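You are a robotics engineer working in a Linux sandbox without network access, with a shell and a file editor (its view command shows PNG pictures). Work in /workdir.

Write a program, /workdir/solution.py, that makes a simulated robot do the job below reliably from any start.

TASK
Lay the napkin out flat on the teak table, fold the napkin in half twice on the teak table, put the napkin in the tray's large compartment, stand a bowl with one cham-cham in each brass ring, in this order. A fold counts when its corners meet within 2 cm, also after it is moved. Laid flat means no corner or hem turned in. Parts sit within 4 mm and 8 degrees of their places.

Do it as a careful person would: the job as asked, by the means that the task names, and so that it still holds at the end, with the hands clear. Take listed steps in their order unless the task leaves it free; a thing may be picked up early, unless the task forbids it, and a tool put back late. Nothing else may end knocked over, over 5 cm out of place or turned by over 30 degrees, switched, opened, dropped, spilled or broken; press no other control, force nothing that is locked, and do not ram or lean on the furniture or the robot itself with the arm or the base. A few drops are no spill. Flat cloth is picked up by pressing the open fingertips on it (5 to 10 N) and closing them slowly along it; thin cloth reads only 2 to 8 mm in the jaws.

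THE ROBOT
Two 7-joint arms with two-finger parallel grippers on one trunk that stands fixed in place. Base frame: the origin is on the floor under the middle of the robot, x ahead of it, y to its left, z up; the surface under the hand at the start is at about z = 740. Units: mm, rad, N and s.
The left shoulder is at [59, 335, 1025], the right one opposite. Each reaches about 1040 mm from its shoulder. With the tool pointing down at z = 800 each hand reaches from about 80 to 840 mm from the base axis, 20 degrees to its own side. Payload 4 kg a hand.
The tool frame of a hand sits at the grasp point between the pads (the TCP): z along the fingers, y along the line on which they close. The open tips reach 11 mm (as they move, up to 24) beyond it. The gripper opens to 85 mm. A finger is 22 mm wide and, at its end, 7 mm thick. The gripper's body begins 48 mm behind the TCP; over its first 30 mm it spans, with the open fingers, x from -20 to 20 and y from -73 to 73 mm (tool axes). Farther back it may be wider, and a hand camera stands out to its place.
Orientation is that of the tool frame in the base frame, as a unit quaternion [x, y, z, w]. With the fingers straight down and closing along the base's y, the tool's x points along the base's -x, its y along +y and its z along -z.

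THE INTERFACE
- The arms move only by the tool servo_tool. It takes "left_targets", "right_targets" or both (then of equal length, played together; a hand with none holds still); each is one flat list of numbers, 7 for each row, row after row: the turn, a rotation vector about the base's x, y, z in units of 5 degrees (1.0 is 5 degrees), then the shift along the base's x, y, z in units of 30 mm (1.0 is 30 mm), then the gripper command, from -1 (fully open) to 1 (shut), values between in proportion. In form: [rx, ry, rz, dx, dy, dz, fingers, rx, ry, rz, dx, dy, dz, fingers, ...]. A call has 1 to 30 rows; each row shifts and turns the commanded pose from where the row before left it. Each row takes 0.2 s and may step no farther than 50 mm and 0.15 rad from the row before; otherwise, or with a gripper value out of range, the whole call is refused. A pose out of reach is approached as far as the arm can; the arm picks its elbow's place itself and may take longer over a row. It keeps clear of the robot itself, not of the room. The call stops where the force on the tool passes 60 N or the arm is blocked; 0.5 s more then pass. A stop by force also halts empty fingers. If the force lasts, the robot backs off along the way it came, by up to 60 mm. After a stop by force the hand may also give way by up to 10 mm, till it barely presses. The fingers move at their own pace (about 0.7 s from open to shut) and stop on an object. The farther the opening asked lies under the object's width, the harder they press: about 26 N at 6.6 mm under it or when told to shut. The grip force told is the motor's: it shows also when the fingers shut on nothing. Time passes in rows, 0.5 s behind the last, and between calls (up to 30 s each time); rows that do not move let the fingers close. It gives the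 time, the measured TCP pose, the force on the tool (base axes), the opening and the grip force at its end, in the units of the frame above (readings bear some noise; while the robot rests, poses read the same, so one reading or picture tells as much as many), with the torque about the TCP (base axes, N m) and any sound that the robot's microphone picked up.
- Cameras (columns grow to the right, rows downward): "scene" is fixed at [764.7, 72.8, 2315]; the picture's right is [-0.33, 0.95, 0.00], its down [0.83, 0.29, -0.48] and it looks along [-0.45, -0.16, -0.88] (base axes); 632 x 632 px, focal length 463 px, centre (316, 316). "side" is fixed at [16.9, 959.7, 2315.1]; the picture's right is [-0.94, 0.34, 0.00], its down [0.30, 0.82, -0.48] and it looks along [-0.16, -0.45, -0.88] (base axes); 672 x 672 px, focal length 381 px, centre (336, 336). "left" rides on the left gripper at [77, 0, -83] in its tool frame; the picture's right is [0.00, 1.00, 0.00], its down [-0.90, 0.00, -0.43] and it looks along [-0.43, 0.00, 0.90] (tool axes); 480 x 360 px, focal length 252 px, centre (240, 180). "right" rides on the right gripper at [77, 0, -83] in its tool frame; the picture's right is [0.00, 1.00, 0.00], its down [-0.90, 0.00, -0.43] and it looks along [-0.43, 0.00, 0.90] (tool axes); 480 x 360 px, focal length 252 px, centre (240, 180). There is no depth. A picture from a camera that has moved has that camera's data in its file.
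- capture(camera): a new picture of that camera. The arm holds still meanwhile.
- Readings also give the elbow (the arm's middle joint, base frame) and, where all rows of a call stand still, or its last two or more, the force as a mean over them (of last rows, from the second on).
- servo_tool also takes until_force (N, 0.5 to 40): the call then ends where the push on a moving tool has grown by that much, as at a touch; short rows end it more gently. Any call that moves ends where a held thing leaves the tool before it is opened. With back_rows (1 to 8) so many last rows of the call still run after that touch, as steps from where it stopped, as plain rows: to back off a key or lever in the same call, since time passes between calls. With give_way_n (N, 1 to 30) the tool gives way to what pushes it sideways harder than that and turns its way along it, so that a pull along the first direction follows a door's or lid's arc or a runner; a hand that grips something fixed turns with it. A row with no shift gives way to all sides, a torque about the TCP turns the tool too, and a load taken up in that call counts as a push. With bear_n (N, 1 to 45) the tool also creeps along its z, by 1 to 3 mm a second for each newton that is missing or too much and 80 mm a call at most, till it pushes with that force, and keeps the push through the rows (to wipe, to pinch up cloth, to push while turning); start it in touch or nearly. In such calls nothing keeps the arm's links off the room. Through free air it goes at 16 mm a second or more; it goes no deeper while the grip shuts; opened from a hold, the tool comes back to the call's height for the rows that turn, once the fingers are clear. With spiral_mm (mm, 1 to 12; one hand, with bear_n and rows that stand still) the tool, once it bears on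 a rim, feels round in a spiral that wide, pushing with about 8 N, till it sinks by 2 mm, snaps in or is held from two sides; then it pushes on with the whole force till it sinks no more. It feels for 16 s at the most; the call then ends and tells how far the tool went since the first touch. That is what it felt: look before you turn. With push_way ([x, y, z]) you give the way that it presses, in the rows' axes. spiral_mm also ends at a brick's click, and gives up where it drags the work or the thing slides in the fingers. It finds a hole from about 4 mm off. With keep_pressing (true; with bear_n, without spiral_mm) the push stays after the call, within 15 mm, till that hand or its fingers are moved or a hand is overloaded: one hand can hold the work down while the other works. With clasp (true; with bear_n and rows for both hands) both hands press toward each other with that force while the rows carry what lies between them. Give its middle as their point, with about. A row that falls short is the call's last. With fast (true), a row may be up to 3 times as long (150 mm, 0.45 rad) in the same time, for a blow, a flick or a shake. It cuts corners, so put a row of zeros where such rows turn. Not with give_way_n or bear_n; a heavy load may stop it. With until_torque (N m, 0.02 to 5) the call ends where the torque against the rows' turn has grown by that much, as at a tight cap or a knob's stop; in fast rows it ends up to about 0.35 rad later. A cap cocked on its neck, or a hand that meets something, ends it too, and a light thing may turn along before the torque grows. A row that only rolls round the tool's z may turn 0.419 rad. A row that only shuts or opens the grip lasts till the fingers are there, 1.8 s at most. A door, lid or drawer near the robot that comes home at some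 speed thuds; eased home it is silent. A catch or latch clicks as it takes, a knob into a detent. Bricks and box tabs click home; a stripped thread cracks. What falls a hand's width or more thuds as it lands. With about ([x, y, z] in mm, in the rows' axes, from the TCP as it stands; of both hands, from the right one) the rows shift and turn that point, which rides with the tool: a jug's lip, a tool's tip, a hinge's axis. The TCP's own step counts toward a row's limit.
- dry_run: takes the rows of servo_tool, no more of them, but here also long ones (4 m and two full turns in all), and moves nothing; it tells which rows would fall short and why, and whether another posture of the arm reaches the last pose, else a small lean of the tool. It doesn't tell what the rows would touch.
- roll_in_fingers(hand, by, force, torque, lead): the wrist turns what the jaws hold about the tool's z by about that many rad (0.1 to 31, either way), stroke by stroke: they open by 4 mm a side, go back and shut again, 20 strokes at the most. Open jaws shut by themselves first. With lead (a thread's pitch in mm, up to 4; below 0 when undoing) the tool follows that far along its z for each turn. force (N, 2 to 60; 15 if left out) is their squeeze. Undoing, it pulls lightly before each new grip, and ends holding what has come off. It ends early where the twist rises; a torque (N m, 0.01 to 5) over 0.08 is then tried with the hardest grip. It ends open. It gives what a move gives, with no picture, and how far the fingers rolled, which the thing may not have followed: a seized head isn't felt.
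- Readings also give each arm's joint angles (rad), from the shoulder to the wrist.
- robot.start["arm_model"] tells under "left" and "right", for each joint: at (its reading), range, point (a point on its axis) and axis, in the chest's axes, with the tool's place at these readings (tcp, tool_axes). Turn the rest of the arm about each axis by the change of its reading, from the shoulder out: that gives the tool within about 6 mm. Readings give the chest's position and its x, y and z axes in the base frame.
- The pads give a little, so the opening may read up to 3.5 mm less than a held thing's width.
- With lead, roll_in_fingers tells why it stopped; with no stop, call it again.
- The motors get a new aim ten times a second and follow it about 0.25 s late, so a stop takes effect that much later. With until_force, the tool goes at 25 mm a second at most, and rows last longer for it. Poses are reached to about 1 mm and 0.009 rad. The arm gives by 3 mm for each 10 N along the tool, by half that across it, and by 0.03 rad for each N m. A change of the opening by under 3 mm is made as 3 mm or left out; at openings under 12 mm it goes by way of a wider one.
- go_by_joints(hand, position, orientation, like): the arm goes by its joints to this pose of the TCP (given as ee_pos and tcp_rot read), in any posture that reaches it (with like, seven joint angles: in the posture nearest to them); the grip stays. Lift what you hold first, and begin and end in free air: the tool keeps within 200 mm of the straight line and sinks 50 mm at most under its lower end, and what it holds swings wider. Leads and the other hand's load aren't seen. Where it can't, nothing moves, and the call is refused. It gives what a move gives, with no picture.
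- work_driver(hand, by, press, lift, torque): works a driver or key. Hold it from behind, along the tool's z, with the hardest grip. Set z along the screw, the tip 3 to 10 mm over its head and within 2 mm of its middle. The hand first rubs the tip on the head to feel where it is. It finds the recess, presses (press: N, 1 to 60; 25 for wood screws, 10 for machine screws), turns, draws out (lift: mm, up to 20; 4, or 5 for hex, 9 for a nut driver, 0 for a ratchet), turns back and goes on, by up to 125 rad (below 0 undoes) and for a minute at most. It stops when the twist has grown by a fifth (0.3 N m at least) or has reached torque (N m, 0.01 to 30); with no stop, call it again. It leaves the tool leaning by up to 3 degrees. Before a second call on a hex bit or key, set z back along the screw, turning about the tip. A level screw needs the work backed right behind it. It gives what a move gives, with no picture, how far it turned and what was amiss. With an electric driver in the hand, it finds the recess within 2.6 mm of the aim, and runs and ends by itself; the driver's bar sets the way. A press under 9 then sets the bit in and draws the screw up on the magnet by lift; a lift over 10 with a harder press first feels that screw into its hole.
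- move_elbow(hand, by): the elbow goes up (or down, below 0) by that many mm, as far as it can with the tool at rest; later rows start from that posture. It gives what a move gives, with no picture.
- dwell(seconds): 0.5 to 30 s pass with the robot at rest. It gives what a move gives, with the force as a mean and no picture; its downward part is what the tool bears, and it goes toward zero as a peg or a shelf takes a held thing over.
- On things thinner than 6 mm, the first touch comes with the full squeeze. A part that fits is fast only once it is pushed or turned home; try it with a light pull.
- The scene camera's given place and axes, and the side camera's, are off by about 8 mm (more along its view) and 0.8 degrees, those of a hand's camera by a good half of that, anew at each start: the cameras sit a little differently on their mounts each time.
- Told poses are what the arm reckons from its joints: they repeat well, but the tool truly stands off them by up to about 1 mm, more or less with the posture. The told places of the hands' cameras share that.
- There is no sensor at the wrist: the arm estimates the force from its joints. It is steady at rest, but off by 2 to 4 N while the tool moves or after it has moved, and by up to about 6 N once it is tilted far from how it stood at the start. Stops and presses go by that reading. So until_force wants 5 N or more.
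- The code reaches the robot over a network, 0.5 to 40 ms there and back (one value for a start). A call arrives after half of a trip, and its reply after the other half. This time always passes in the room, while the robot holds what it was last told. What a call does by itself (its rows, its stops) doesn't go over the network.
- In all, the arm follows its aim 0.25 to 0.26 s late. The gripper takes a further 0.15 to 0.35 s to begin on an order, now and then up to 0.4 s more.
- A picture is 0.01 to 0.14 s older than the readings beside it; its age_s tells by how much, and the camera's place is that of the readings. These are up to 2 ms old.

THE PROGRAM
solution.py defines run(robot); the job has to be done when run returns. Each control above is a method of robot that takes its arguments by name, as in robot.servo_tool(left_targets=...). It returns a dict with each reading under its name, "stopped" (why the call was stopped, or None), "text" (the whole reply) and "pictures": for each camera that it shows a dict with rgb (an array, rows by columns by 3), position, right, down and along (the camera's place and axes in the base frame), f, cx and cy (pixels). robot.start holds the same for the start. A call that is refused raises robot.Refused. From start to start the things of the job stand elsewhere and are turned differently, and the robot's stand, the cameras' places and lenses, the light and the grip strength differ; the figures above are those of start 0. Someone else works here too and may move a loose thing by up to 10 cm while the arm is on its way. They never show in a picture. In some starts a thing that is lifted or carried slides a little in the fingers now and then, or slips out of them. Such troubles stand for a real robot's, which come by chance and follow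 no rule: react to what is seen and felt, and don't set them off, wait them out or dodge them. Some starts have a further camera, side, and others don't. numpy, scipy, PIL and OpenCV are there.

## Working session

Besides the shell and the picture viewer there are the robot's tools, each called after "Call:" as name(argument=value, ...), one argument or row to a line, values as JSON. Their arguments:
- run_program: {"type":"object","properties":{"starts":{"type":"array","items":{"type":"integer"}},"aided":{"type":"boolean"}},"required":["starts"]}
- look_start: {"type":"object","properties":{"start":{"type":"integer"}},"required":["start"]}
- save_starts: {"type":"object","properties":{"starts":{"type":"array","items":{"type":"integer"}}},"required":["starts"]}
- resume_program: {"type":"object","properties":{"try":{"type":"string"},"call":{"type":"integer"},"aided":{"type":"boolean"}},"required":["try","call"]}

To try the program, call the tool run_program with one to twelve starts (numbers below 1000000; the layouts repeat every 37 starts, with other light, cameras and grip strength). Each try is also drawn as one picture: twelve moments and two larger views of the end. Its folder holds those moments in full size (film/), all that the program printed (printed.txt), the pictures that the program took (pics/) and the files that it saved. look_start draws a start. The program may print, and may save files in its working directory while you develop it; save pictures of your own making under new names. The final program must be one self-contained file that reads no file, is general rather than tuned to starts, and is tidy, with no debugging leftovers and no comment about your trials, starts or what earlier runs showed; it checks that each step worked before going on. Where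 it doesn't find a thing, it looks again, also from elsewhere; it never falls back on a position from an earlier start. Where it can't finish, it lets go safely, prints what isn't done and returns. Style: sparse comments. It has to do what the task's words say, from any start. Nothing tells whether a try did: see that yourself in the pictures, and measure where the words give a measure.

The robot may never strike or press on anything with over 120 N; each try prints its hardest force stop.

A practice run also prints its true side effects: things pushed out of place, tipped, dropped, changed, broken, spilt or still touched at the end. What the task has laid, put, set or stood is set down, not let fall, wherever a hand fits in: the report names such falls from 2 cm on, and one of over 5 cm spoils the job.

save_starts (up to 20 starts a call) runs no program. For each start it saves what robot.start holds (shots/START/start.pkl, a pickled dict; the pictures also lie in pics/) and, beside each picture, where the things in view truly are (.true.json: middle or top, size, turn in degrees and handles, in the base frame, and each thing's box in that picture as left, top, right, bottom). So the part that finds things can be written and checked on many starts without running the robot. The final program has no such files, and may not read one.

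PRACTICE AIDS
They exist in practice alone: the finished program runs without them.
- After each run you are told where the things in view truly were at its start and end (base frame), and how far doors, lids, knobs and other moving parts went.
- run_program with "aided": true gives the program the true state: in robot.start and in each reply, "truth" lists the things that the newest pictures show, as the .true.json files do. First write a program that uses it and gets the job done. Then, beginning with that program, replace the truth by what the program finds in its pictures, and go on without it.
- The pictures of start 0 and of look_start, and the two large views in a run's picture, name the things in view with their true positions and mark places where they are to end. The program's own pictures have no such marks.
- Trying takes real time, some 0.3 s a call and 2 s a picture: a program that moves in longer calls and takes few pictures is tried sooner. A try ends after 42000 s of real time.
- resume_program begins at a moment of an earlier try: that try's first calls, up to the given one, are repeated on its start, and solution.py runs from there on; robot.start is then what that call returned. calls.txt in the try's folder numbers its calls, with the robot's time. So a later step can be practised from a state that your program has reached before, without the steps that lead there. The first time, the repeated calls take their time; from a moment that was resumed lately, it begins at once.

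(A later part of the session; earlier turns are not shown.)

```bash
cd /workdir && cat dev/p4.py
```

```text
# ---------------------------------------------------------------- the napkin

def raised(poses, by, width=None, **pace):
    return dict({hand: changed(p, z=p[2] + by, width=width) for hand, p in poses.items()}, **pace)


def upright(hand, p):
    """The pose, leaning only so that both fingertips stay equally high, with their lowest edge at its height."""
    p = leaned(hand, p, way(p[3]), 2 * max(0, int(20 - norm(p[4:6]) / 2)))
    return changed(p, z=p[2] + FINGER / 2 * abs(tool_frame(p)[1].as_matrix()[2, 0]))


def first_possible(plan, options):
    for option in options[:-1]:
        with contextlib.suppress(Trouble):
            return plan(*option)
    return plan(*options[-1])


class Hold:
    """The hands that hold the napkin, moved as one."""

    def __init__(self, grips):
        self.centre = np.mean([p[:2] for p in grips.values()], 0)
        self.grips = {hand: changed(p, -self.centre) for hand, p in grips.items()}

    def but(self, wider=0.0, turn=0.0, splay=0.0):
        """The same hold, with the hands farther apart, turned, or leaning toward their own sides."""
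        spin = np.array([way(turn), way(turn + 90)])
        return Hold({hand: pose((p[:2] + wider * unit(p[:2])) @ spin, 0, p[3] + turn, 0, p[4:6] @ spin - (0, SIDE[hand] * splay))
                     for hand, p in self.grips.items()})

    def at(self, xy, height, width=0, step=30):
        leg = {'step': step}
        for hand, p in self.grips.items():
            p = changed(p, xy, CLOTH + height, width)
            p[3] = nearest(yaws(hand, p, p[3], 5), p[3])
            leg[hand] = leaned(hand, p)
            leg[hand][2] += FINGER / 2 * np.sin(np.radians(norm(leg[hand][4:6]))) + width / 2 * abs(tool_frame(leg[hand])[1].as_matrix()[2, 1])
            if height < 10:
                with contextlib.suppress(Trouble):
                    leg[hand] = upright(hand, p)
        return leg

    def laying(self, end, ahead, hanging, brush, low):
        """Legs that brush the hanging edge along the table, so that it trails, and lay the rest after it."""
        curve = ((0.85, hanging - 20), (0.62, 0.72 * hanging), (0.42, 0.54 * hanging), (0.26, 0.33 * hanging), (0.15, 0.15 * hanging))
        return [self.at(end - (0.85 * hanging + 15 + brush) * ahead, hanging + 14),
                *(self.at(end - (left * hanging + 15) * ahead, height, step=22) for left, height in curve),
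                self.at(end - 15 * ahead, low, step=14), self.at(end, low, step=9)]

    def releasing(self, end, ahead, drag):
        """Legs that set the pinches down, draw the corners out of them, and slide on until the cloth behind is smooth."""
        wide = self.but(wider=26)
        return [self.at(end, -1.5, step=7), {}, *(self.but(wider=width / 2).at(end, -1.5, width) for width in range(7, 43, 7)), {}, {},
                wide.at(end, -1.5, 42, step=4), wide.at(end + drag * ahead, -1.5, 42, step=8), {}, wide.at(end + drag * ahead, 60, 42)]


def by_corners(half, hands=HANDS):
    return Hold({hand: pose((0, half * SIDE[hand]), 0, 180 * SIDE[hand], 0) for hand in hands})


class Folder:
    """Spreads, folds and stows the napkin."""

    def __init__(self, scene, server):
        self.scene, self.arms, self.server = scene, scene.arms, server
        self.pushed, self.pulls, self.straight, self.misses, self.folded = 0.0, 0, 0, 0, False

    @property
    def front(self):
        """Where the near hem of the flat napkin is to lie."""
        return max(self.scene.table[0, 0] + 35, min(300, self.scene.table[1, 0] - 470))

    def room(self, centre, radius):
        """How wide a lane a dish leaves for the napkin beside the tray."""
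        beside = self.front - 40 - radius < centre[0] < self.front + NAPKIN + 60 + radius
        return centre[1] - radius - self.scene.tray[1, 1] if beside else np.inf

    @property
    def lane(self):
        return self.scene.tray[1, 1] + min(LANE + 25, *(self.room(*dish) for dish in self.scene.dishes())) / 2

    @property
    def middle(self):
        return np.array([self.front + NAPKIN / 2, self.lane])

    @property
    def compartment(self):
        low, high = self.scene.tray
        return np.array([high[0] - (high[1] - low[1]) / 2, (low[1] + high[1]) / 2])

    def clear_lane(self):
        """Tells whether anything had to be moved."""
        scene, moved = self.scene, False
        for index, bowl in enumerate(scene.bowls):
            if self.room(bowl, BOWL_RADIUS) < LANE - 12:
                hand = nearer_hand(bowl + (0, 200))
                spot = scene.free_spot(bowl, [hand], bowl, scene.tray[1, 1] + LANE + 15 + BOWL_RADIUS)
                self.server.move_bowl(hand, index, spot)
                moved = True
        by = min(LANE - self.room(scene.plate, PLATE_RADIUS), 40 - self.pushed)
        if by > 12:
            self.server.push_plate(by)
            self.pushed, moved = self.pushed + by, True
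        return moved

    def grip(self, hand, spot, yaw, width, lean=(0, 0)):
        """A pose with both fingertips on the cloth, clear of the dishes and the tray's walls."""
        tips = [spot + side * (width / 2 + 4) * way(yaw + 90) for side in (1, -1)]
        if not all(self.scene.free(tip, 11) for tip in tips) or not any(abs(turn - yaw) < 1 for turn in yaws(hand, spot, yaw, 360)):
            raise Trouble('the fingers have no room')
        p = pose(spot, CLOTH + self.scene.floor(spot) - TABLE, yaw, width, lean)
        if width:
            return upright(hand, p)
        p = leaned(hand, p, most=30)
        return changed(p, z=p[2] + FINGER / 2 * np.sin(np.radians(norm(p[4:6]))))

    def hover(self, grips):
        self.arms.travel({hand: leaned(hand, changed(grip, z=CLEAR)) for hand, grip in grips.items()})

    def centred(self, hand, grip):
        """The grip, shifted so that the stripe below the hand runs midway between the fingers."""
        plan = Plan([self.arms.look(hand, past_fingers=True)], CLOTH, grip, 40, 0.5)
        return changed(grip, plan.stripe(grip[:2], way(grip[3] + 90)) - grip[:2])

    def press(self, grips, force):
        """Sets the fingertips on the cloth; gives the poses at which they bear with this force."""
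        arms = self.arms
        pressed = {hand: changed(grip, z=grip[2] - 0.33 * force) for hand, grip in grips.items()}
        arms.move(raised(pressed, 28), rest=2)
        unloaded = {hand: arms.force(hand)[2] for hand in grips}
        arms.move(raised(pressed, 6, step=12), pressed, rest=2)
        for hand in grips:
            missing = force - (arms.force(hand)[2] - unloaded[hand])
            pressed[hand] = changed(pressed[hand], z=pressed[hand][2] - np.clip(0.3 * missing, -4, 2) * (abs(missing) > 2))
        return pressed

    def pinch(self, grips, still=None):
        """Presses the open fingertips on the cloth and closes them along it. Still tells on which side a tip stays put."""
        arms, pressed = self.arms, self.press(grips, PRESS)
        opening = max(grip[6] for grip in grips.values())
        legs = [{hand: changed(p, done * opening / 2 * still[hand] if still else 0, width=(1 - done) * opening)
                 for hand, p in pressed.items()} for done in np.linspace(0, 1, int(opening / 6.5) + 1)]
        arms.move(*legs, rest=2)
        for _ in range(3):
            if max(arms.width(hand) for hand in grips) > 3.2:
                arms.move(legs[-1], rest=2)
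        with contextlib.suppress(Trouble):
            arms.move(raised(legs[-1], 8, step=8), rest=1)
        self.check_hold(grips)
        arms.move(raised(legs[-1], 25, step=9))

    def check_hold(self, hands):
        if min(map(self.arms.width, hands)) < 1:
            raise Trouble('the fingers do not hold the cloth')

    def hems(self, cloth):
        """Pairs of tips for the two hands, those most like the ends of the near hem first."""
        pairs = []
        for first, second in itertools.permutations(cloth.corners, 2):
            chord, arc = first.place - second.place, (second.index - first.index) % len(cloth.outline)
            if 110 < norm(chord) < NAPKIN + 25 and chord[1] > 0.2 * norm(chord) and arc < 0.55 * len(cloth.outline):
                cost = abs(arc - NAPKIN) / 150 + 0.8 * (1 - unit(chord)[1]) + 0.001 * (first.place + second.place)[0]
                pairs.append((cost - first.likeness - second.likeness, {'left': first, 'right': second}))
        return [tips for _, tips in sorted(pairs, key=lambda pair: pair[0])]

    def corner_grip(self, hand, tip, yaw):
        """A pinch that closes along the hem from this tip toward the other hand."""
        side = heading(tip.inward) + 45 * SIDE[hand]
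        return self.grip(hand, tip.place + 14 * way(side) + FIRST_STRIPE * way(side - 90 * SIDE[hand]), yaw, PINCH)

    def corner_grips(self, tips):
        """Pinches for two tips, or None where the hands cannot make them."""
        square = heading(tips['left'].place - tips['right'].place) - 90
        askew = {hand: wrapped(heading(tip.inward) + 45 * SIDE[hand] - square) for hand, tip in tips.items()}
        for most in (40, 25):
            with contextlib.suppress(Trouble):
                grips = {hand: self.corner_grip(hand, tip, square + np.clip(askew[hand], -most, most) + 180 * SIDE[hand])
                         for hand, tip in tips.items()}
                if max(map(abs, askew.values())) < most + 20 and gap_between(*grips.values()) > 30:
                    return grips

    def pinch_corners(self, grips):
        self.hover(grips)
        self.pinch(grips, {hand: way(grip[3] + 90 * SIDE[hand]) for hand, grip in grips.items()})

    def pulling(self, tips):
        """Where shut fingers start and end that slide two tips apart, or None where the hands cannot do it."""
        scene, starts, ends = self.scene, {}, {}
        along = unit(unit(tips['left'].place - tips['right'].place) + (0, 0.5))
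        half = (NAPKIN / 2 - 12) * along
        middle = (tips['left'].place + tips['right'].place) / 2 + 12 * left_of(along)
        middle = np.array([np.clip(middle[0], scene.table[0, 0] + 40 + abs(half[0]), self.front + 220),
                           np.clip(middle[1], self.lane - 145 + half[1], self.lane + 145 - half[1])])
        with contextlib.suppress(Trouble):
            for hand, tip in tips.items():
                spots = [tip.place + depth * tip.inward for depth in (14, 24, 34, 44)]
                spot = next((spot for spot in spots if scene.free(spot, 16)), spots[0])
                turn = wrapped(heading(along) - 90 - 45 * SIDE[hand] - heading(tip.inward))
                end = middle + SIDE[hand] * half + spot - spots[0]
                yaw = nearest(yaws(hand, end, heading(tip.inward) + turn + 90, 180), 210 * SIDE[hand])
                starts[hand] = self.grip(hand, spot, nearest(yaws(hand, spot, yaw - turn, 5), yaw - turn), 0)
                ends[hand] = self.grip(hand, end, yaw, 0)
            if gap_between(*starts.values()) > 8:
                return starts, ends

    def pull_apart(self, starts, ends):
        self.hover(starts)
        pressed = self.press(starts, 6)
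        ends = {hand: changed(ends[hand], z=ends[hand][2] + pressed[hand][2] - starts[hand][2]) for hand in HANDS}
        self.arms.move(pressed, dict(ends, step=9), {}, raised(ends, 30, step=15))

    def stretch(self, half, xy, height):
        """Takes the hands apart until the cloth between them is just taut."""
        pulls = []
        while half < NAPKIN / 2 - 8:
            half += 4
            self.arms.move(by_corners(half).at(xy, height))
            self.check_hold(HANDS)
            pulls.append((self.arms.force('right')[1] - self.arms.force('left')[1]) / 2)
            tension = pulls[-1] - min(2.2, np.median(pulls[:-1] or [2.2]))
            if tension > 2.3:
                return by_corners(half + (0.6 - tension) / 1.2)
        return by_corners(half)

    def spreading(self, hold, turn, brush):
        """Legs that turn the hanging napkin and lay it out with its held hem leading."""
        ahead = way(180 + turn)
        end = self.middle + (NAPKIN / 2 - 34) * ahead
        start = end - (0.85 * HANGING + 15 + brush) * ahead
        if start[0] > self.arms.wall - 120:
            raise Trouble('the wall is too near')
        turned = [hold.but(turn=done * turn, splay=done * 14 * bool(turn)) for done in (0.33, 0.67, 1)]
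        legs = [hold.at(self.middle + (k + 1) / 3 * (start - self.middle), NAPKIN + 10, step=22) for k, hold in enumerate(turned)]
        return [*legs, {'rows': 3}, *turned[-1].laying(end, ahead, HANGING, brush, 4), *turned[-1].releasing(end, ahead, 20)]

    def scraping(self, hold, hand):
        """Legs that draw the corner below this hand out over the tray's rim, which catches it where it is turned under."""
        rim = self.scene.tray[1] - (156 + 22 * SIDE[hand], 0)
        turned = [hold.but(turn=-90 * done, splay=14 * done) for done in (0.33, 0.67, 1)]
        swing = [hold.at(self.middle + (k + 1) / 3 * (rim - (0, 115) - self.middle), NAPKIN + 10, step=22) for k, hold in enumerate(turned)]
        stroke = [turned[-1].at(rim + (0, ahead), HANGING - lower, step=20) for ahead, lower in ((-115, -14), (-40, 20), (50, 70), (200, 70))]
        return [*swing, *stroke, *(hold.at(self.middle, NAPKIN + 10, step=22) for hold in (*turned[::-1], hold))]

    def spread(self, grips, turn, tucked=None):
        """Hangs the napkin up by two tips and lays it out. Turned, it lies with a side hem toward the robot."""
        self.pinch_corners(grips)
        left, right = (self.arms.pose[hand][:2] for hand in HANDS)
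        half, self.scene.napkin = np.clip(norm(left - right) / 2 - 6, 72, 93), self.middle
        self.arms.move(by_corners(half).at((0.35 * (left + right)[0] + 0.3 * self.middle[0], self.lane), 150),
                       by_corners(half).at(self.middle, NAPKIN + 20, step=36))
        hold = self.stretch(half, self.middle, NAPKIN + 20)
        if tucked:
            with contextlib.suppress(Trouble):
                self.arms.move(*self.scraping(hold, tucked))
        ways = [(hold, side, brush) for side in (turn, -turn) for brush in (170, 130, 90, 60) if brush <= {0: 170, -90: 130, 90: 90}[side]]
        self.arms.move(*first_possible(self.spreading, ways))

    def toss(self, cloth):
        """Takes the napkin by its best tip and draws it out, so that it lies in a new way."""
        options = []
        for tip, hand in itertools.product(cloth.corners, HANDS):
            for yaw in yaws(hand, tip.place, heading(tip.inward) + 225 * SIDE[hand], 360):
                with contextlib.suppress(Trouble):
                    options.append((abs(abs(yaw) - 180) / 900 - tip.likeness, {hand: self.corner_grip(hand, tip, yaw)}))
        options = [grips for _, grips in sorted(options, key=lambda option: option[0])]
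        for hand, yaw in itertools.product(HANDS, (180, 90)):
            with contextlib.suppress(Trouble):
                options.append({hand: self.grip(hand, cloth.centre, yaw * SIDE[hand], PINCH)})
        if not options:
            raise Trouble('the napkin offers no place to pinch')
        grips = options[self.misses % len(options)]
        self.pinch_corners(grips)
        self.draw_out(*grips)

    def draw_out(self, hand):
        """Drags the napkin aslant by one tip, so that a hem from it trails toward the other hand."""
        hold, ahead = by_corners(0, [hand]), way(180 - 38 * SIDE[hand])
        end = np.array([self.front + 40, self.lane + 105 * SIDE[hand]])
        self.scene.napkin, self.folded = self.middle + (50, 0), False
        self.arms.move({OTHER[hand]: aside(OTHER[hand]), hand: leaned(hand, changed(self.arms.pose[hand], z=CLOTH + 250))})
        self.arms.move(*first_possible(hold.laying, [(end, ahead, hanging, 60, 4) for hanging in (330, 250, 170)]), *hold.releasing(end, ahead, 10))

    def let_go(self):
        """Lays down cloth that is still held up."""
        arms = self.arms
        hands = [hand for hand, p in arms.pose.items() if p[6] < 1 and arms.width(hand) > 0.6 and p[2] > CLOTH + 40]
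        if len(hands) == 1:
            self.draw_out(*hands)
        elif hands:
            self.scene.napkin = self.middle
            hold = Hold(arms.pose)
            arms.move(hold.at(self.middle + (80, 0), arms.pose['left'][2] - CLOTH), hold.at(self.middle - (100, 0), 14))

    def open_up(self, cloth):
        """Takes one step toward a flat napkin. A hem hangs straight below a true corner, and the next hang is by that hem."""
        for tips in self.hems(cloth)[:4] if self.misses < 2 and not self.folded else ():
            grips, pull = self.corner_grips(tips), self.pulling(tips)
            chord = norm(tips['left'].place - tips['right'].place)
            heaped = cloth.area < 0.5 * NAPKIN ** 2 and chord < 280
            if pull and self.pulls < (heaped if grips else 2):
                self.pulls += 1
                return self.pull_apart(*pull)
            if grips:
                clean = all(tip.clean for tip in tips.values()) or chord > 296 and min(tip.square for tip in tips.values()) > 0.65
                if clean and cloth.tucked() and self.straight < 3:
                    self.pulls, self.straight = 0, self.straight + 1
                    return self.spread(grips, 0, cloth.tucked())
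                self.pulls, self.straight = 0, self.straight + 1 if clean and self.straight < 2 else 0
                return self.spread(grips, 0 if self.straight else 90 * SIDE[max(HANDS, key=lambda hand: tips[hand].likeness)])
        self.pulls = 0
        self.toss(cloth)

    def attempt(self, step, cloth):
        """Takes a step, recovers if need be, and looks at what came of it."""
        try:
            step(cloth)
            self.misses = 0
        except Trouble as trouble:
            self.misses += 1
            recover(self, trouble)
        return self.scene.look_at_napkin()

    def lay_flat(self):
        self.scene.survey()
        cloth = self.scene.look_at_napkin(None if self.clear_lane() else self.scene.shots[-2:])
        for _ in range(12):
            off = cloth.centre - self.middle
            if cloth.lies_flat() and off[0] < 50 and abs(off[1]) < 40 and abs(cloth.skew()) < 20 and self.misses < 3:
                return cloth
            cloth = self.attempt(self.open_up, cloth)
            if self.clear_lane():
                cloth = self.scene.look_at_napkin()
        raise Trouble('the napkin does not lie flat')

    def folding(self, hold, turn, end, ahead, hanging, brush):
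        """Legs that lift the napkin by its middle, so that the halves hang together, lay them down and tip the crease over."""
        lift, hold = hold.at(hold.centre, hanging + 28, step=20), hold.but(turn=turn)
        start, *legs = hold.laying(end, ahead, hanging, brush, 13)
        return ([lift, dict(raised({hand: start[hand] for hand in hold.grips}, 14), step=20), {'rows': 4}, start, *legs],
                [dict(hold.at(end + 12 * ahead, 13, 24), rows=2), {}, {}, hold.at(end + 43 * ahead, 14, 24, step=12),
                 hold.at(end + 43 * ahead, 60, 24)])

    def fold(self, grips, moves, centre):
        self.pinch(grips)
        self.folded, self.scene.napkin = True, centre
        for legs in moves:
            self.arms.move(*legs)

    def fold_first(self, cloth):
        near_right, far_right, far_left, near_left = cloth.quadrangle()
        along = unit(far_right + far_left - near_right - near_left)
        middles = {'left': (near_left + far_left) / 2, 'right': (near_right + far_right) / 2}
        grips = {}
        for hand, side in SIDE.items():
            yaw = heading(along) + 90 * side
            grips[hand] = self.grip(hand, middles[hand] - 15 * way(yaw), yaw, PINCH)
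        self.hover(grips)
        grips = {hand: self.centred(hand, grip) for hand, grip in grips.items()}
        beside = min(abs(self.lane - shoulder[1]) for shoulder in SHOULDER.values())
        end = np.array([max(self.front + 50, 500 - 0.65 * beside), self.lane])
        self.fold(grips, self.folding(Hold(grips), -heading(along), end, way(180), HALF_HANGING, 110), end + (50, 0))

    def fold_second(self, cloth):
        """Takes the napkin's centre, where the layers are joined, and tips it so that all corners hang straight below."""
        near_right, far_right, far_left, near_left = cloth.quadrangle()
        out = left_of(unit(near_right + far_right - far_left - near_left))
        edge, end = (near_right + near_left) / 2, np.array([self.front + 100, self.scene.tray[1, 1] + 72])
        options = []
        for hand, lean in itertools.product(HANDS, (LEAN, 45, 39, 33)):
            with contextlib.suppress(Trouble):
                spot = edge + (8 + 4 * self.misses + FINGER / 2 * np.cos(np.radians(lean))) * out
                grip = self.grip(hand, spot, heading(out) + 180 * SIDE[hand], PINCH, lean * out)
                tipped = pose(spot + 60 * out, 0, grip[3], 0, grip[4:6] - 42 * out)
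                moves = self.folding(Hold({hand: tipped}), -heading(out), end, way(-90), QUARTER_HANGING, 80)
                strain = max(norm(leg[hand][4:6] - (tipped[4:6] @ out, 0)) for leg in moves[0][1:] if hand in leg)
                options.append((strain - 1.2 * grip[4:6] @ out + 0.01 * abs(norm(spot - SHOULDER[hand][:2]) - 550), hand, grip, moves))
        if not options:
            raise Trouble('the napkin is out of reach')
        _, hand, grip, moves = min(options, key=lambda option: option[0])
        self.hover({hand: grip})
        self.fold({hand: self.centred(hand, grip)}, moves, end + (0, 80))

    def stow(self, cloth):
        """Scoops up the second crease and draws the napkin over the rim into the large compartment."""
        corners = cloth.quadrangle()
        corners = np.roll(corners, -np.argmax([unit(corners[k - 3] - corners[k]) @ way(25) for k in range(4)]), 0)
        crease = unit(corners[1] - corners[0])
        spot, end = corners[:2].mean(0) - 8 * crease + 12 * left_of(crease), self.compartment + (-8, -56)
        hand = min(HANDS, key=lambda hand: max(norm(place - SHOULDER[hand][:2]) for place in (spot, end)))
        grips = {hand: self.grip(hand, spot, heading(crease) + 180 * SIDE[hand], 40) + (0, 0, 0.5, 0, *(7 * left_of(crease)), 0)}
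        self.hover(grips)
        self.pinch(grips, {hand: left_of(crease)})
        hold, self.scene.napkin = by_corners(0, [hand]), self.compartment
        self.arms.move(hold.at((end[0], self.scene.tray[1, 1]), 42, step=12), hold.at(end + (0, 40), 36, step=16), hold.at(end, 14, step=10))
        self.arms.move(dict(hold.at(end - (0, 10), 14, 24), rows=2), {}, {}, hold.at(end - (0, 24), 20, 24, step=8),
                       hold.at(end - (0, 40), 26, 24, step=8), hold.at(end - (0, 40), 70, 24))

    def stowed(self, cloth):
        return cloth.measures(NAPKIN / 2, NAPKIN / 2, 30) and abs(cloth.outline - self.compartment).max() < 106

    def fold_and_stow(self):
        cloth = self.lay_flat()
        states = (Cloth.lies_flat, lambda cloth: cloth.measures(NAPKIN / 2, NAPKIN, 21),
                  lambda cloth: cloth.measures(NAPKIN / 2, NAPKIN / 2, 22), self.stowed)
        for step, before, after in zip((self.fold_first, self.fold_second, self.stow), states, states[1:]):
            for _ in range(3):
                cloth = self.attempt(step, cloth)
                if after(cloth) or not before(cloth):
                    break
            if not after(cloth):
                raise Trouble('the napkin does not lie as it should')


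def recover(folder, trouble):
    """Sets down what the hands hold and opens them."""
    print('Trying again:', trouble)
    arms = folder.arms
    for step in (folder.server.put_back, folder.let_go):
        with contextlib.suppress(Trouble):
            step()
    for hand in HANDS:
        with contextlib.suppress(Trouble):
            p = arms.pose[hand]
            if p[6] < OPEN:
                arms.move({hand: changed(p, z=p[2] + 3, width=min(OPEN, max(p[6], arms.width(hand) + 12, 34))), 'rows': 2}, rest=2)


def run(robot):
    scene = Scene(Arms(robot))
    server = Server(scene)
    folder = Folder(scene, server)
    for job, tries, name in ((folder.fold_and_stow, TRIES, 'the napkin is not folded twice and in the tray'),
                             (server.serve, 8, 'the bowls are not in the rings with a cham-cham each')):
        for _ in range(tries):
            try:
                job()
                break
            except Trouble as trouble:
                recover(folder, trouble)
        else:
            print('Not done:', name)
    with contextlib.suppress(Trouble):
        scene.arms.travel({})
```

Call:
run_program(
  starts=[593,596,598,601,605,609,612,614,615,618,622,626],
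  aided=true,
)

```text
start 593: the program ran to its end; ended at 474 s after 270 calls; force stops 0; side effects: none; picture: runs/065_start593/film.png
truly, at the start (base frame, mm): napkin middle [558.0, -28.0, 768.0], its own corners [[661.0, -33.0, 741.0], [591.0, 54.0, 741.0], [510.0, 58.0, 741.0], [485.0, -127.0, 741.0]], 23% lying open; teak table top [683.0, 8.0, 740.0], turned 90.0 degrees; tray's large compartment top [634.0, -300.0, 744.0], turned 90.0 degrees; steel katori bowl middle [475.0, 394.0, 754.0], turned 109.0 degrees; coconut cham-cham middle [708.0, 294.0, 755.0], turned -160.0 degrees; steel katori bowl middle [500.0, 271.0, 754.0], turned -52.0 degrees; coconut cham-cham middle [727.0, 242.0, 755.0], turned -160.0 degrees; teal tray middle [583.0, -300.0, 749.0], turned -90.0 degrees; sweets plate middle [717.0, 268.0, 748.0], turned 110.0 degrees
truly, at the end (base frame, mm): napkin middle [638.0, -297.0, 750.0], its own corners [[708.0, -209.0, 745.0], [708.0, -216.0, 745.0], [713.0, -232.0, 745.0], [709.0, -238.0, 757.0]], 24% lying open; teak table top [683.0, 8.0, 740.0], turned 90.0 degrees; tray's large compartment top [634.0, -300.0, 744.0], turned 90.0 degrees; steel katori bowl middle [480.0, -349.0, 758.0], turned 111.0 degrees; coconut cham-cham middle [479.0, -249.0, 758.0], turned -161.0 degrees; steel katori bowl middle [479.0, -250.0, 758.0], turned -52.0 degrees; coconut cham-cham middle [481.0, -348.0, 758.0], turned -150.0 degrees; large brass crown middle [605.0, 605.0, 747.0], turned -90.0 degrees; burner body middle [605.0, 725.0, 754.0], turned -90.0 degrees

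start 596: the program ran to its end; ended at 268 s after 168 calls; force stops 0; side effects: none; picture: runs/065_start596/film.png
truly, at the start (base frame, mm): napkin middle [547.0, -13.0, 762.0], its own corners [[648.0, -47.0, 741.0], [593.0, 40.0, 741.0], [534.0, 83.0, 744.0], [469.0, -113.0, 741.0]], 24% lying open; teak table top [583.0, -42.0, 740.0], turned 90.0 degrees; tray's large compartment top [534.0, -350.0, 744.0], turned 90.0 degrees; steel katori bowl middle [406.0, 364.0, 754.0], turned -136.0 degrees; coconut cham-cham middle [624.0, 197.0, 755.0], turned 152.0 degrees; steel katori bowl middle [365.0, 187.0, 754.0], turned -142.0 degrees; coconut cham-cham middle [598.0, 149.0, 755.0], turned 152.0 degrees; teal tray middle [483.0, -350.0, 749.0], turned -90.0 degrees; sweets plate middle [611.0, 173.0, 748.0], turned 62.0 degrees; chrome bezel middle [615.0, 522.0, 743.0], turned -90.0 degrees; large brass crown middle [505.0, 555.0, 747.0], turned -90.0 degrees
truly, at the end (base frame, mm): napkin middle [534.0, -345.0, 747.0], its own corners [[608.0, -274.0, 745.0], [602.0, -267.0, 749.0], [597.0, -262.0, 745.0], [603.0, -269.0, 745.0]], 26% lying open; teak table top [583.0, -42.0, 740.0], turned 90.0 degrees; tray's large compartment top [534.0, -350.0, 744.0], turned 90.0 degrees; steel katori bowl middle [380.0, -400.0, 758.0], turned -135.0 degrees; coconut cham-cham middle [382.0, -299.0, 758.0], turned 159.0 degrees; steel katori bowl middle [381.0, -300.0, 758.0], turned -139.0 degrees; coconut cham-cham middle [382.0, -399.0, 758.0], turned 150.0 degrees; burner body middle [505.0, 675.0, 754.0], turned -90.0 degrees; large brass crown middle [505.0, 555.0, 747.0], turned -90.0 degrees; teal tray middle [483.0, -350.0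, 749.0], turned -90.0 degrees; chrome bezel middle [615.0, 522.0, 743.0], turned -90.0 degrees

start 598: the program ran to its end; ended at 418 s after 259 calls; force stops 0; side effects: none; picture: runs/065_start598/film.png
truly, at the start (base frame, mm): napkin middle [579.0, -140.0, 762.0], its own corners [[669.0, -194.0, 741.0], [622.0, -101.0, 741.0], [579.0, -38.0, 741.0], [483.0, -230.0, 741.0]], 28% lying open; teak table top [633.0, -142.0, 740.0], turned 90.0 degrees; tray's large compartment top [584.0, -450.0, 744.0], turned 90.0 degrees; steel katori bowl middle [438.0, 217.0, 754.0], turned 112.0 degrees; coconut cham-cham middle [629.0, 178.0, 755.0], turned 150.0 degrees; steel katori bowl middle [406.0, 80.0, 754.0], turned -24.0 degrees; coconut cham-cham middle [601.0, 130.0, 755.0], turned 150.0 degrees; sweets plate middle [615.0, 154.0, 748.0], turned 60.0 degrees; teal tray middle [533.0, -450.0, 749.0], turned -90.0 degrees; chrome bezel middle [665.0, 422.0, 743.0], turned -90.0 degrees; large brass crown middle [555.0, 455.0, 747.0], turned -90.0 degrees
truly, at the end (base frame, mm): napkin middle [581.0, -449.0, 747.0], its own corners [[650.0, -375.0, 745.0], [656.0, -380.0, 746.0], [654.0, -366.0, 745.0], [645.0, -367.0, 745.0]], 27% lying open; teak table top [633.0, -142.0, 740.0], turned 90.0 degrees; tray's large compartment top [584.0, -450.0, 744.0], turned 90.0 degrees; steel katori bowl middle [430.0, -501.0, 758.0], turned 173.0 degrees; coconut cham-cham middle [431.0, -399.0, 758.0], turned 150.0 degrees; steel katori bowl middle [430.0, -400.0, 758.0], turned -23.0 degrees; coconut cham-cham middle [427.0, -485.0, 758.0], turned -165.0 degrees; burner body middle [555.0, 575.0, 754.0], turned -90.0 degrees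; teal tray middle [533.0, -450.0, 749.0], turned -90.0 degrees; large brass crown middle [555.0, 455.0, 747.0], turned -90.0 degrees; table stove middle [635.0, 760.0, 775.0], turned -90.0 degrees
Trying again: stopped in row 1 (right hand): the held thing left the tool; the commanded pose is now the measured one
Trying again: stopped in row 6 (right hand): the held thing left the tool; the commanded pose is now the measured one

start 601: the program ran to its end; ended at 382 s after 229 calls; force stops 0; side effects: none; picture: runs/065_start601/film.png
truly, at the start (base frame, mm): napkin middle [389.0, 10.0, 764.0], its own corners [[458.0, -55.0, 741.0], [462.0, 50.0, 741.0], [422.0, 112.0, 741.0], [275.0, -48.0, 741.0]], 23% lying open; teak table top [483.0, 58.0, 740.0], turned 90.0 degrees; tray's large compartment top [434.0, -250.0, 744.0], turned 90.0 degrees; steel katori bowl middle [376.0, 472.0, 754.0], turned 4.0 degrees; coconut cham-cham middle [560.0, 372.0, 755.0], turned 142.0 degrees; steel katori bowl middle [297.0, 350.0, 754.0], turned 105.0 degrees; coconut cham-cham middle [526.0, 328.0, 755.0], turned 142.0 degrees; sweets plate middle [543.0, 350.0, 748.0], turned 52.0 degrees; chrome bezel middle [515.0, 622.0, 743.0], turned -90.0 degrees; large brass crown middle [405.0, 655.0, 747.0], turned -90.0 degrees; stove knob middle [605.0, 625.0, 751.0], turned -55.0 degrees; teal tray middle [383.0, -250.0, 749.0], turned -90.0 degrees
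truly, at the end (base frame, mm): napkin middle [406.0, -236.0, 752.0], its own corners [[395.0, -108.0, 753.0], [427.0, -134.0, 767.0], [529.0, -247.0, 745.0], [423.0, -139.0, 772.0]], 34% lying open; teak table top [483.0, 58.0, 740.0], turned 90.0 degrees; tray's large compartment top [434.0, -250.0, 744.0], turned 90.0 degrees; steel katori bowl middle [281.0, -300.0, 758.0], turned 5.0 degrees; coconut cham-cham middle [282.0, -299.0, 758.0], turned 144.0 degrees; steel katori bowl middle [280.0, -199.0, 760.0], turned 164.0 degrees; coconut cham-cham middle [279.0, -198.0, 760.0], turned -159.0 degrees; large brass crown middle [405.0, 655.0, 747.0], turned -90.0 degrees; burner body middle [405.0, 775.0, 754.0], turned -90.0 degrees; chrome bezel middle [515.0, 622.0, 743.0], turned -90.0 degrees; blue spill dish middle [552.0, 750.0, 747.0], turned -90.0 degrees; stove knob middle [605.0, 625.0, 751.0], turned -55.0 degrees
Trying again: the napkin does not lie as it should
Not done: the napkin is not folded twice and in the tray

start 605: the program ran to its end; ended at 276 s after 162 calls; force stops 0; side effects: none; picture: runs/065_start605/film.png
truly, at the start (base frame, mm): napkin middle [624.0, 314.0, 763.0], its own corners [[704.0, 241.0, 741.0], [688.0, 343.0, 740.0], [637.0, 405.0, 741.0], [510.0, 240.0, 741.0]], 30% lying open; teak table top [683.0, 308.0, 740.0], turned 90.0 degrees; tray's large compartment top [634.0, 0.0, 744.0], turned 90.0 degrees; steel katori bowl middle [487.0, 676.0, 754.0], turned 100.0 degrees; coconut cham-cham middle [716.0, 561.0, 755.0], turned -155.0 degrees; steel katori bowl middle [477.0, 558.0, 754.0], turned 179.0 degrees; coconut cham-cham middle [739.0, 511.0, 755.0], turned -155.0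 degrees; teal tray middle [583.0, 0.0, 749.0], turned -90.0 degrees; sweets plate middle [727.0, 536.0, 748.0], turned 115.0 degrees
truly, at the end (base frame, mm): napkin middle [632.0, 4.0, 747.0], its own corners [[701.0, 77.0, 745.0], [709.0, 74.0, 750.0], [709.0, 82.0, 745.0], [699.0, 84.0, 745.0]], 27% lying open; teak table top [683.0, 308.0, 740.0], turned 90.0 degrees; tray's large compartment top [634.0, 0.0, 744.0], turned 90.0 degrees; steel katori bowl middle [479.0, -50.0, 758.0], turned 100.0 degrees; coconut cham-cham middle [479.0, 49.0, 758.0], turned -156.0 degrees; steel katori bowl middle [478.0, 50.0, 758.0], turned 180.0 degrees; coconut cham-cham middle [479.0, -51.0, 758.0], turned -156.0 degrees

start 609: the program ran to its end; ended at 355 s after 208 calls; force stops 0; side effects: none; picture: runs/065_start609/film.png
truly, at the start (base frame, mm): napkin middle [582.0, -7.0, 764.0], its own corners [[679.0, -40.0, 741.0], [610.0, 35.0, 741.0], [558.0, 74.0, 741.0], [515.0, -112.0, 741.0]], 23% lying open; teak table top [683.0, 8.0, 740.0], turned 90.0 degrees; tray's large compartment top [634.0, -300.0, 744.0], turned 90.0 degrees; steel katori bowl middle [413.0, 373.0, 754.0], turned 125.0 degrees; coconut cham-cham middle [702.0, 252.0, 755.0], turned 159.0 degrees; steel katori bowl middle [457.0, 210.0, 754.0], turned -55.0 degrees; coconut cham-cham middle [683.0, 201.0, 755.0], turned 159.0 degrees; sweets plate middle [693.0, 226.0, 748.0], turned 69.0 degrees; teal tray middle [583.0, -300.0, 749.0], turned -90.0 degrees; large brass crown middle [605.0, 605.0, 747.0], turned -90.0 degrees
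truly, at the end (base frame, mm): napkin middle [629.0, -296.0, 747.0], its own corners [[698.0, -213.0, 746.0], [701.0, -220.0, 746.0], [696.0, -229.0, 745.0], [697.0, -219.0, 747.0]], 26% lying open; teak table top [683.0, 8.0, 740.0], turned 90.0 degrees; tray's large compartment top [634.0, -300.0, 744.0], turned 90.0 degrees; steel katori bowl middle [479.0, -352.0, 758.0], turned 110.0 degrees; coconut cham-cham middle [479.0, -250.0, 758.0], turned 162.0 degrees; steel katori bowl middle [479.0, -251.0, 758.0], turned -55.0 degrees; coconut cham-cham middle [481.0, -352.0, 758.0], turned 147.0 degrees; large brass crown middle [605.0, 605.0, 747.0], turned -90.0 degrees; burner body middle [605.0, 725.0, 754.0], turned -90.0 degrees

start 612: the program ran to its end; ended at 477 s after 262 calls; force stops 0; side effects: none; picture: runs/065_start612/film.png
truly, at the start (base frame, mm): napkin middle [434.0, -92.0, 766.0], its own corners [[528.0, -145.0, 741.0], [476.0, -56.0, 741.0], [436.0, 20.0, 741.0], [331.0, -172.0, 741.0]], 27% lying open; teak table top [483.0, -92.0, 740.0], turned 90.0 degrees; tray's large compartment top [434.0, -400.0, 744.0], turned 90.0 degrees; steel katori bowl middle [350.0, 220.0, 754.0], turned -6.0 degrees; coconut cham-cham middle [542.0, 121.0, 755.0], turned 163.0 degrees; steel katori bowl middle [331.0, 114.0, 754.0], turned -77.0 degrees; coconut cham-cham middle [525.0, 69.0, 755.0], turned 163.0 degrees; sweets plate middle [534.0, 95.0, 748.0], turned 73.0 degrees; teal tray middle [383.0, -400.0, 749.0], turned -90.0 degrees
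truly, at the end (base frame, mm): napkin middle [436.0, -404.0, 747.0], its own corners [[514.0, -329.0, 745.0], [509.0, -345.0, 745.0], [520.0, -354.0, 752.0], [523.0, -335.0, 747.0]], 27% lying open; teak table top [483.0, -92.0, 740.0], turned 90.0 degrees; tray's large compartment top [434.0, -401.0, 744.0], turned 90.0 degrees; steel katori bowl middle [278.0, -449.0, 759.0], turned -6.0 degrees; coconut cham-cham middle [278.0, -449.0, 759.0], turned 168.0 degrees; steel katori bowl middle [279.0, -351.0, 758.0], turned -76.0 degrees; coconut cham-cham middle [281.0, -352.0, 758.0], turned 164.0 degrees; burner body middle [405.0, 625.0, 754.0], turned -90.0 degrees; large brass crown middle [405.0, 505.0, 747.0], turned -90.0 degrees; table stove middle [485.0, 810.0, 775.0], turned -90.0 degrees; teal tray middle [383.0, -401.0, 749.0], turned -90.0 degrees; blue spill dish middle [552.0, 600.0, 747.0], turned -90.0 degrees; chrome bezel middle [515.0, 472.0, 743.0], turned -90.0 degrees; stove knob middle [605.0, 475.0, 751.0], turned -55.0 degrees

start 614: the program ran to its end; ended at 360 s after 214 calls; force stops 0; side effects: none; picture: runs/065_start614/film.png
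truly, at the start (base frame, mm): napkin middle [686.0, -104.0, 767.0], its own corners [[774.0, -157.0, 741.0], [722.0, -62.0, 740.0], [677.0, -6.0, 741.0], [586.0, -186.0, 748.0]], 24% lying open; teak table top [733.0, -142.0, 740.0], turned 90.0 degrees; tray's large compartment top [684.0, -450.0, 744.0], turned 90.0 degrees; steel katori bowl middle [515.0, 267.0, 754.0], turned -65.0 degrees; coconut cham-cham middle [675.0, 169.0, 755.0], turned -162.0 degrees; steel katori bowl middle [504.0, 80.0, 754.0], turned 83.0 degrees; coconut cham-cham middle [692.0, 117.0, 755.0], turned -162.0 degrees; sweets plate middle [684.0, 143.0, 748.0], turned 108.0 degrees; teal tray middle [633.0, -450.0, 749.0], turned -90.0 degrees; large brass crown middle [655.0, 455.0, 747.0], turned -90.0 degrees; chrome bezel middle [765.0, 422.0, 743.0], turned -90.0 degrees
truly, at the end (base frame, mm): napkin middle [687.0, -452.0, 747.0], its own corners [[759.0, -375.0, 745.0], [752.0, -380.0, 745.0], [769.0, -381.0, 746.0], [763.0, -375.0, 746.0]], 27% lying open; teak table top [733.0, -142.0, 740.0], turned 90.0 degrees; tray's large compartment top [684.0, -450.0, 744.0], turned 90.0 degrees; steel katori bowl middle [529.0, -500.0, 758.0], turned -65.0 degrees; coconut cham-cham middle [530.0, -501.0, 760.0], turned -174.0 degrees; steel katori bowl middle [530.0, -399.0, 758.0], turned 83.0 degrees; coconut cham-cham middle [532.0, -400.0, 758.0], turned -162.0 degrees
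Trying again: the cham-cham is not in the bowl

start 615: the program ran to its end; ended at 288 s after 176 calls; force stops 0; side effects: none; picture: runs/065_start615/film.png
truly, at the start (base frame, mm): napkin middle [549.0, 280.0, 767.0], its own corners [[641.0, 223.0, 741.0], [594.0, 319.0, 741.0], [543.0, 412.0, 741.0], [447.0, 202.0, 741.0]], 29% lying open; teak table top [683.0, 208.0, 740.0], turned 90.0 degrees; tray's large compartment top [634.0, -100.0, 744.0], turned 90.0 degrees; steel katori bowl middle [483.0, 599.0, 754.0], turned 121.0 degrees; coconut cham-cham middle [676.0, 520.0, 755.0], turned 166.0 degrees; steel katori bowl middle [458.0, 464.0, 754.0], turned -112.0 degrees; coconut cham-cham middle [663.0, 467.0, 755.0], turned 166.0 degrees; teal tray middle [583.0, -100.0, 749.0], turned -90.0 degrees; sweets plate middle [669.0, 494.0, 748.0], turned 76.0 degrees
truly, at the end (base frame, mm): napkin middle [622.0, -101.0, 748.0], its own corners [[683.0, -24.0, 745.0], [699.0, -42.0, 750.0], [684.0, -6.0, 750.0], [681.0, -11.0, 747.0]], 27% lying open; teak table top [683.0, 208.0, 740.0], turned 90.0 degrees; tray's large compartment top [634.0, -100.0, 744.0], turned 90.0 degrees; steel katori bowl middle [481.0, -150.0, 758.0], turned 120.0 degrees; coconut cham-cham middle [482.0, -50.0, 758.0], turned 167.0 degrees; steel katori bowl middle [481.0, -50.0, 758.0], turned -112.0 degrees; coconut cham-cham middle [482.0, -150.0, 758.0], turned 167.0 degrees
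Trying again: the fingers have no room
Trying again: the fingers have no room
Trying again: the napkin does not lie as it should
Not done: the napkin is not folded twice and in the tray

start 618: the program ran to its end; ended at 377 s after 230 calls; force stops 0; side effects: none; picture: runs/065_start618/film.png
truly, at the start (base frame, mm): napkin middle [363.0, 1.0, 761.0], its own corners [[443.0, -56.0, 741.0], [416.0, 40.0, 741.0], [382.0, 106.0, 741.0], [249.0, -44.0, 741.0]], 22% lying open; teak table top [483.0, 8.0, 740.0], turned 90.0 degrees; tray's large compartment top [434.0, -300.0, 744.0], turned 90.0 degrees; steel katori bowl middle [334.0, 393.0, 754.0], turned 144.0 degrees; coconut cham-cham middle [540.0, 262.0, 755.0], turned -142.0 degrees; steel katori bowl middle [334.0, 260.0, 754.0], turned 175.0 degrees; coconut cham-cham middle [574.0, 219.0, 755.0], turned -142.0 degrees; sweets plate middle [557.0, 240.0, 748.0], turned 128.0 degrees; teal tray middle [383.0, -300.0, 749.0], turned -90.0 degrees; chrome bezel middle [515.0, 572.0, 743.0], turned -90.0 degrees
truly, at the end (base frame, mm): napkin middle [440.0, -302.0, 748.0], its own corners [[517.0, -223.0, 747.0], [518.0, -225.0, 746.0], [514.0, -231.0, 745.0], [521.0, -246.0, 751.0]], 25% lying open; teak table top [483.0, 8.0, 740.0], turned 90.0 degrees; tray's large compartment top [435.0, -300.0, 744.0], turned 90.0 degrees; steel katori bowl middle [281.0, -351.0, 758.0], turned -153.0 degrees; coconut cham-cham middle [280.0, -251.0, 758.0], turned -144.0 degrees; steel katori bowl middle [279.0, -251.0, 758.0], turned 175.0 degrees; coconut cham-cham middle [281.0, -351.0, 758.0], turned -82.0 degrees; large brass crown middle [405.0, 605.0, 747.0],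 turned -90.0 degrees; burner body middle [405.0, 725.0, 754.0], turned -90.0 degrees; chrome bezel middle [515.0, 572.0, 743.0], turned -90.0 degrees; blue spill dish middle [552.0, 700.0, 747.0], turned -90.0 degrees; stove knob middle [605.0, 575.0, 751.0], turned -55.0 degrees; table stove middle [485.0, 910.0, 775.0], turned -90.0 degrees; teal tray middle [384.0, -301.0, 749.0], turned -90.0 degrees

start 622: the program ran to its end; ended at 306 s after 186 calls; force stops 0; side effects: none; picture: runs/065_start622/film.png
truly, at the start (base frame, mm): napkin middle [558.0, -102.0, 766.0], its own corners [[633.0, -180.0, 741.0], [635.0, -70.0, 741.0], [579.0, -7.0, 741.0], [438.0, -149.0, 741.0]], 27% lying open; teak table top [683.0, -92.0, 740.0], turned 90.0 degrees; tray's large compartment top [634.0, -400.0, 744.0], turned 90.0 degrees; steel katori bowl middle [554.0, 305.0, 754.0], turned 81.0 degrees; coconut cham-cham middle [672.0, 129.0, 755.0], turned -147.0 degrees; steel katori bowl middle [478.0, 102.0, 754.0], turned 159.0 degrees; coconut cham-cham middle [702.0, 83.0, 755.0], turned -147.0 degrees; sweets plate middle [687.0, 106.0, 748.0], turned 123.0 degrees; teal tray middle [583.0, -400.0, 749.0], turned -90.0 degrees
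truly, at the end (base frame, mm): napkin middle [643.0, -393.0, 747.0], its own corners [[718.0, -324.0, 745.0], [728.0, -342.0, 747.0], [727.0, -318.0, 745.0], [710.0, -315.0, 745.0]], 26% lying open; teak table top [683.0, -92.0, 740.0], turned 90.0 degrees; tray's large compartment top [634.0, -400.0, 744.0], turned 90.0 degrees; steel katori bowl middle [480.0, -449.0, 758.0], turned 81.0 degrees; coconut cham-cham middle [480.0, -349.0, 758.0], turned -150.0 degrees; steel katori bowl middle [480.0, -349.0, 758.0], turned 159.0 degrees; coconut cham-cham middle [480.0, -448.0, 758.0], turned -149.0 degrees; burner body middle [605.0, 625.0, 754.0], turned -90.0 degrees; large brass crown middle [605.0, 505.0, 747.0], turned -90.0 degrees

start 626: the program ran to its end; ended at 131 s after 98 calls; force stops 0; side effects: none; picture: runs/065_start626/film.png
truly, at the start (base frame, mm): napkin middle [396.0, -30.0, 766.0], its own corners [[498.0, -55.0, 741.0], [480.0, 37.0, 741.0], [376.0, 62.0, 741.0], [309.0, -131.0, 741.0]], 27% lying open; teak table top [533.0, 8.0, 740.0], turned 90.0 degrees; tray's large compartment top [484.0, -300.0, 744.0], turned 90.0 degrees; steel katori bowl middle [353.0, 350.0, 754.0], turned 136.0 degrees; coconut cham-cham middle [525.0, 236.0, 755.0], turned -153.0 degrees; steel katori bowl middle [295.0, 183.0, 754.0], turned -101.0 degrees; coconut cham-cham middle [550.0, 187.0, 755.0], turned -153.0 degrees; sweets plate middle [538.0, 212.0, 748.0], turned 117.0 degrees; teal tray middle [433.0, -300.0, 749.0], turned -90.0 degrees
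truly, at the end (base frame, mm): napkin middle [398.0, -72.0, 756.0], its own corners [[497.0, -51.0, 745.0], [486.0, 11.0, 741.0], [371.0, 33.0, 741.0], [296.0, -141.0, 741.0]], 30% lying open; teak table top [533.0, 8.0, 740.0], turned 90.0 degrees; tray's large compartment top [484.0, -300.0, 744.0], turned 90.0 degrees; steel katori bowl middle [331.0, -350.0, 758.0], turned 165.0 degrees; coconut cham-cham middle [330.0, -250.0, 758.0], turned -150.0 degrees; steel katori bowl middle [329.0, -250.0, 758.0], turned -101.0 degrees; coconut cham-cham middle [331.0, -350.0, 758.0], turned -127.0 degrees; large brass crown middle [455.0, 605.0, 747.0], turned -90.0 degrees; burner body middle [455.0, 725.0, 754.0], turned -90.0 degrees; chrome bezel middle [565.0, 572.0, 743.0], turned -90.0 degrees; blue spill dish middle [602.0, 700.0, 747.0], turned -90.0 degrees
Trying again: the grip missed
Not done: the napkin is not folded twice and in the tray
```

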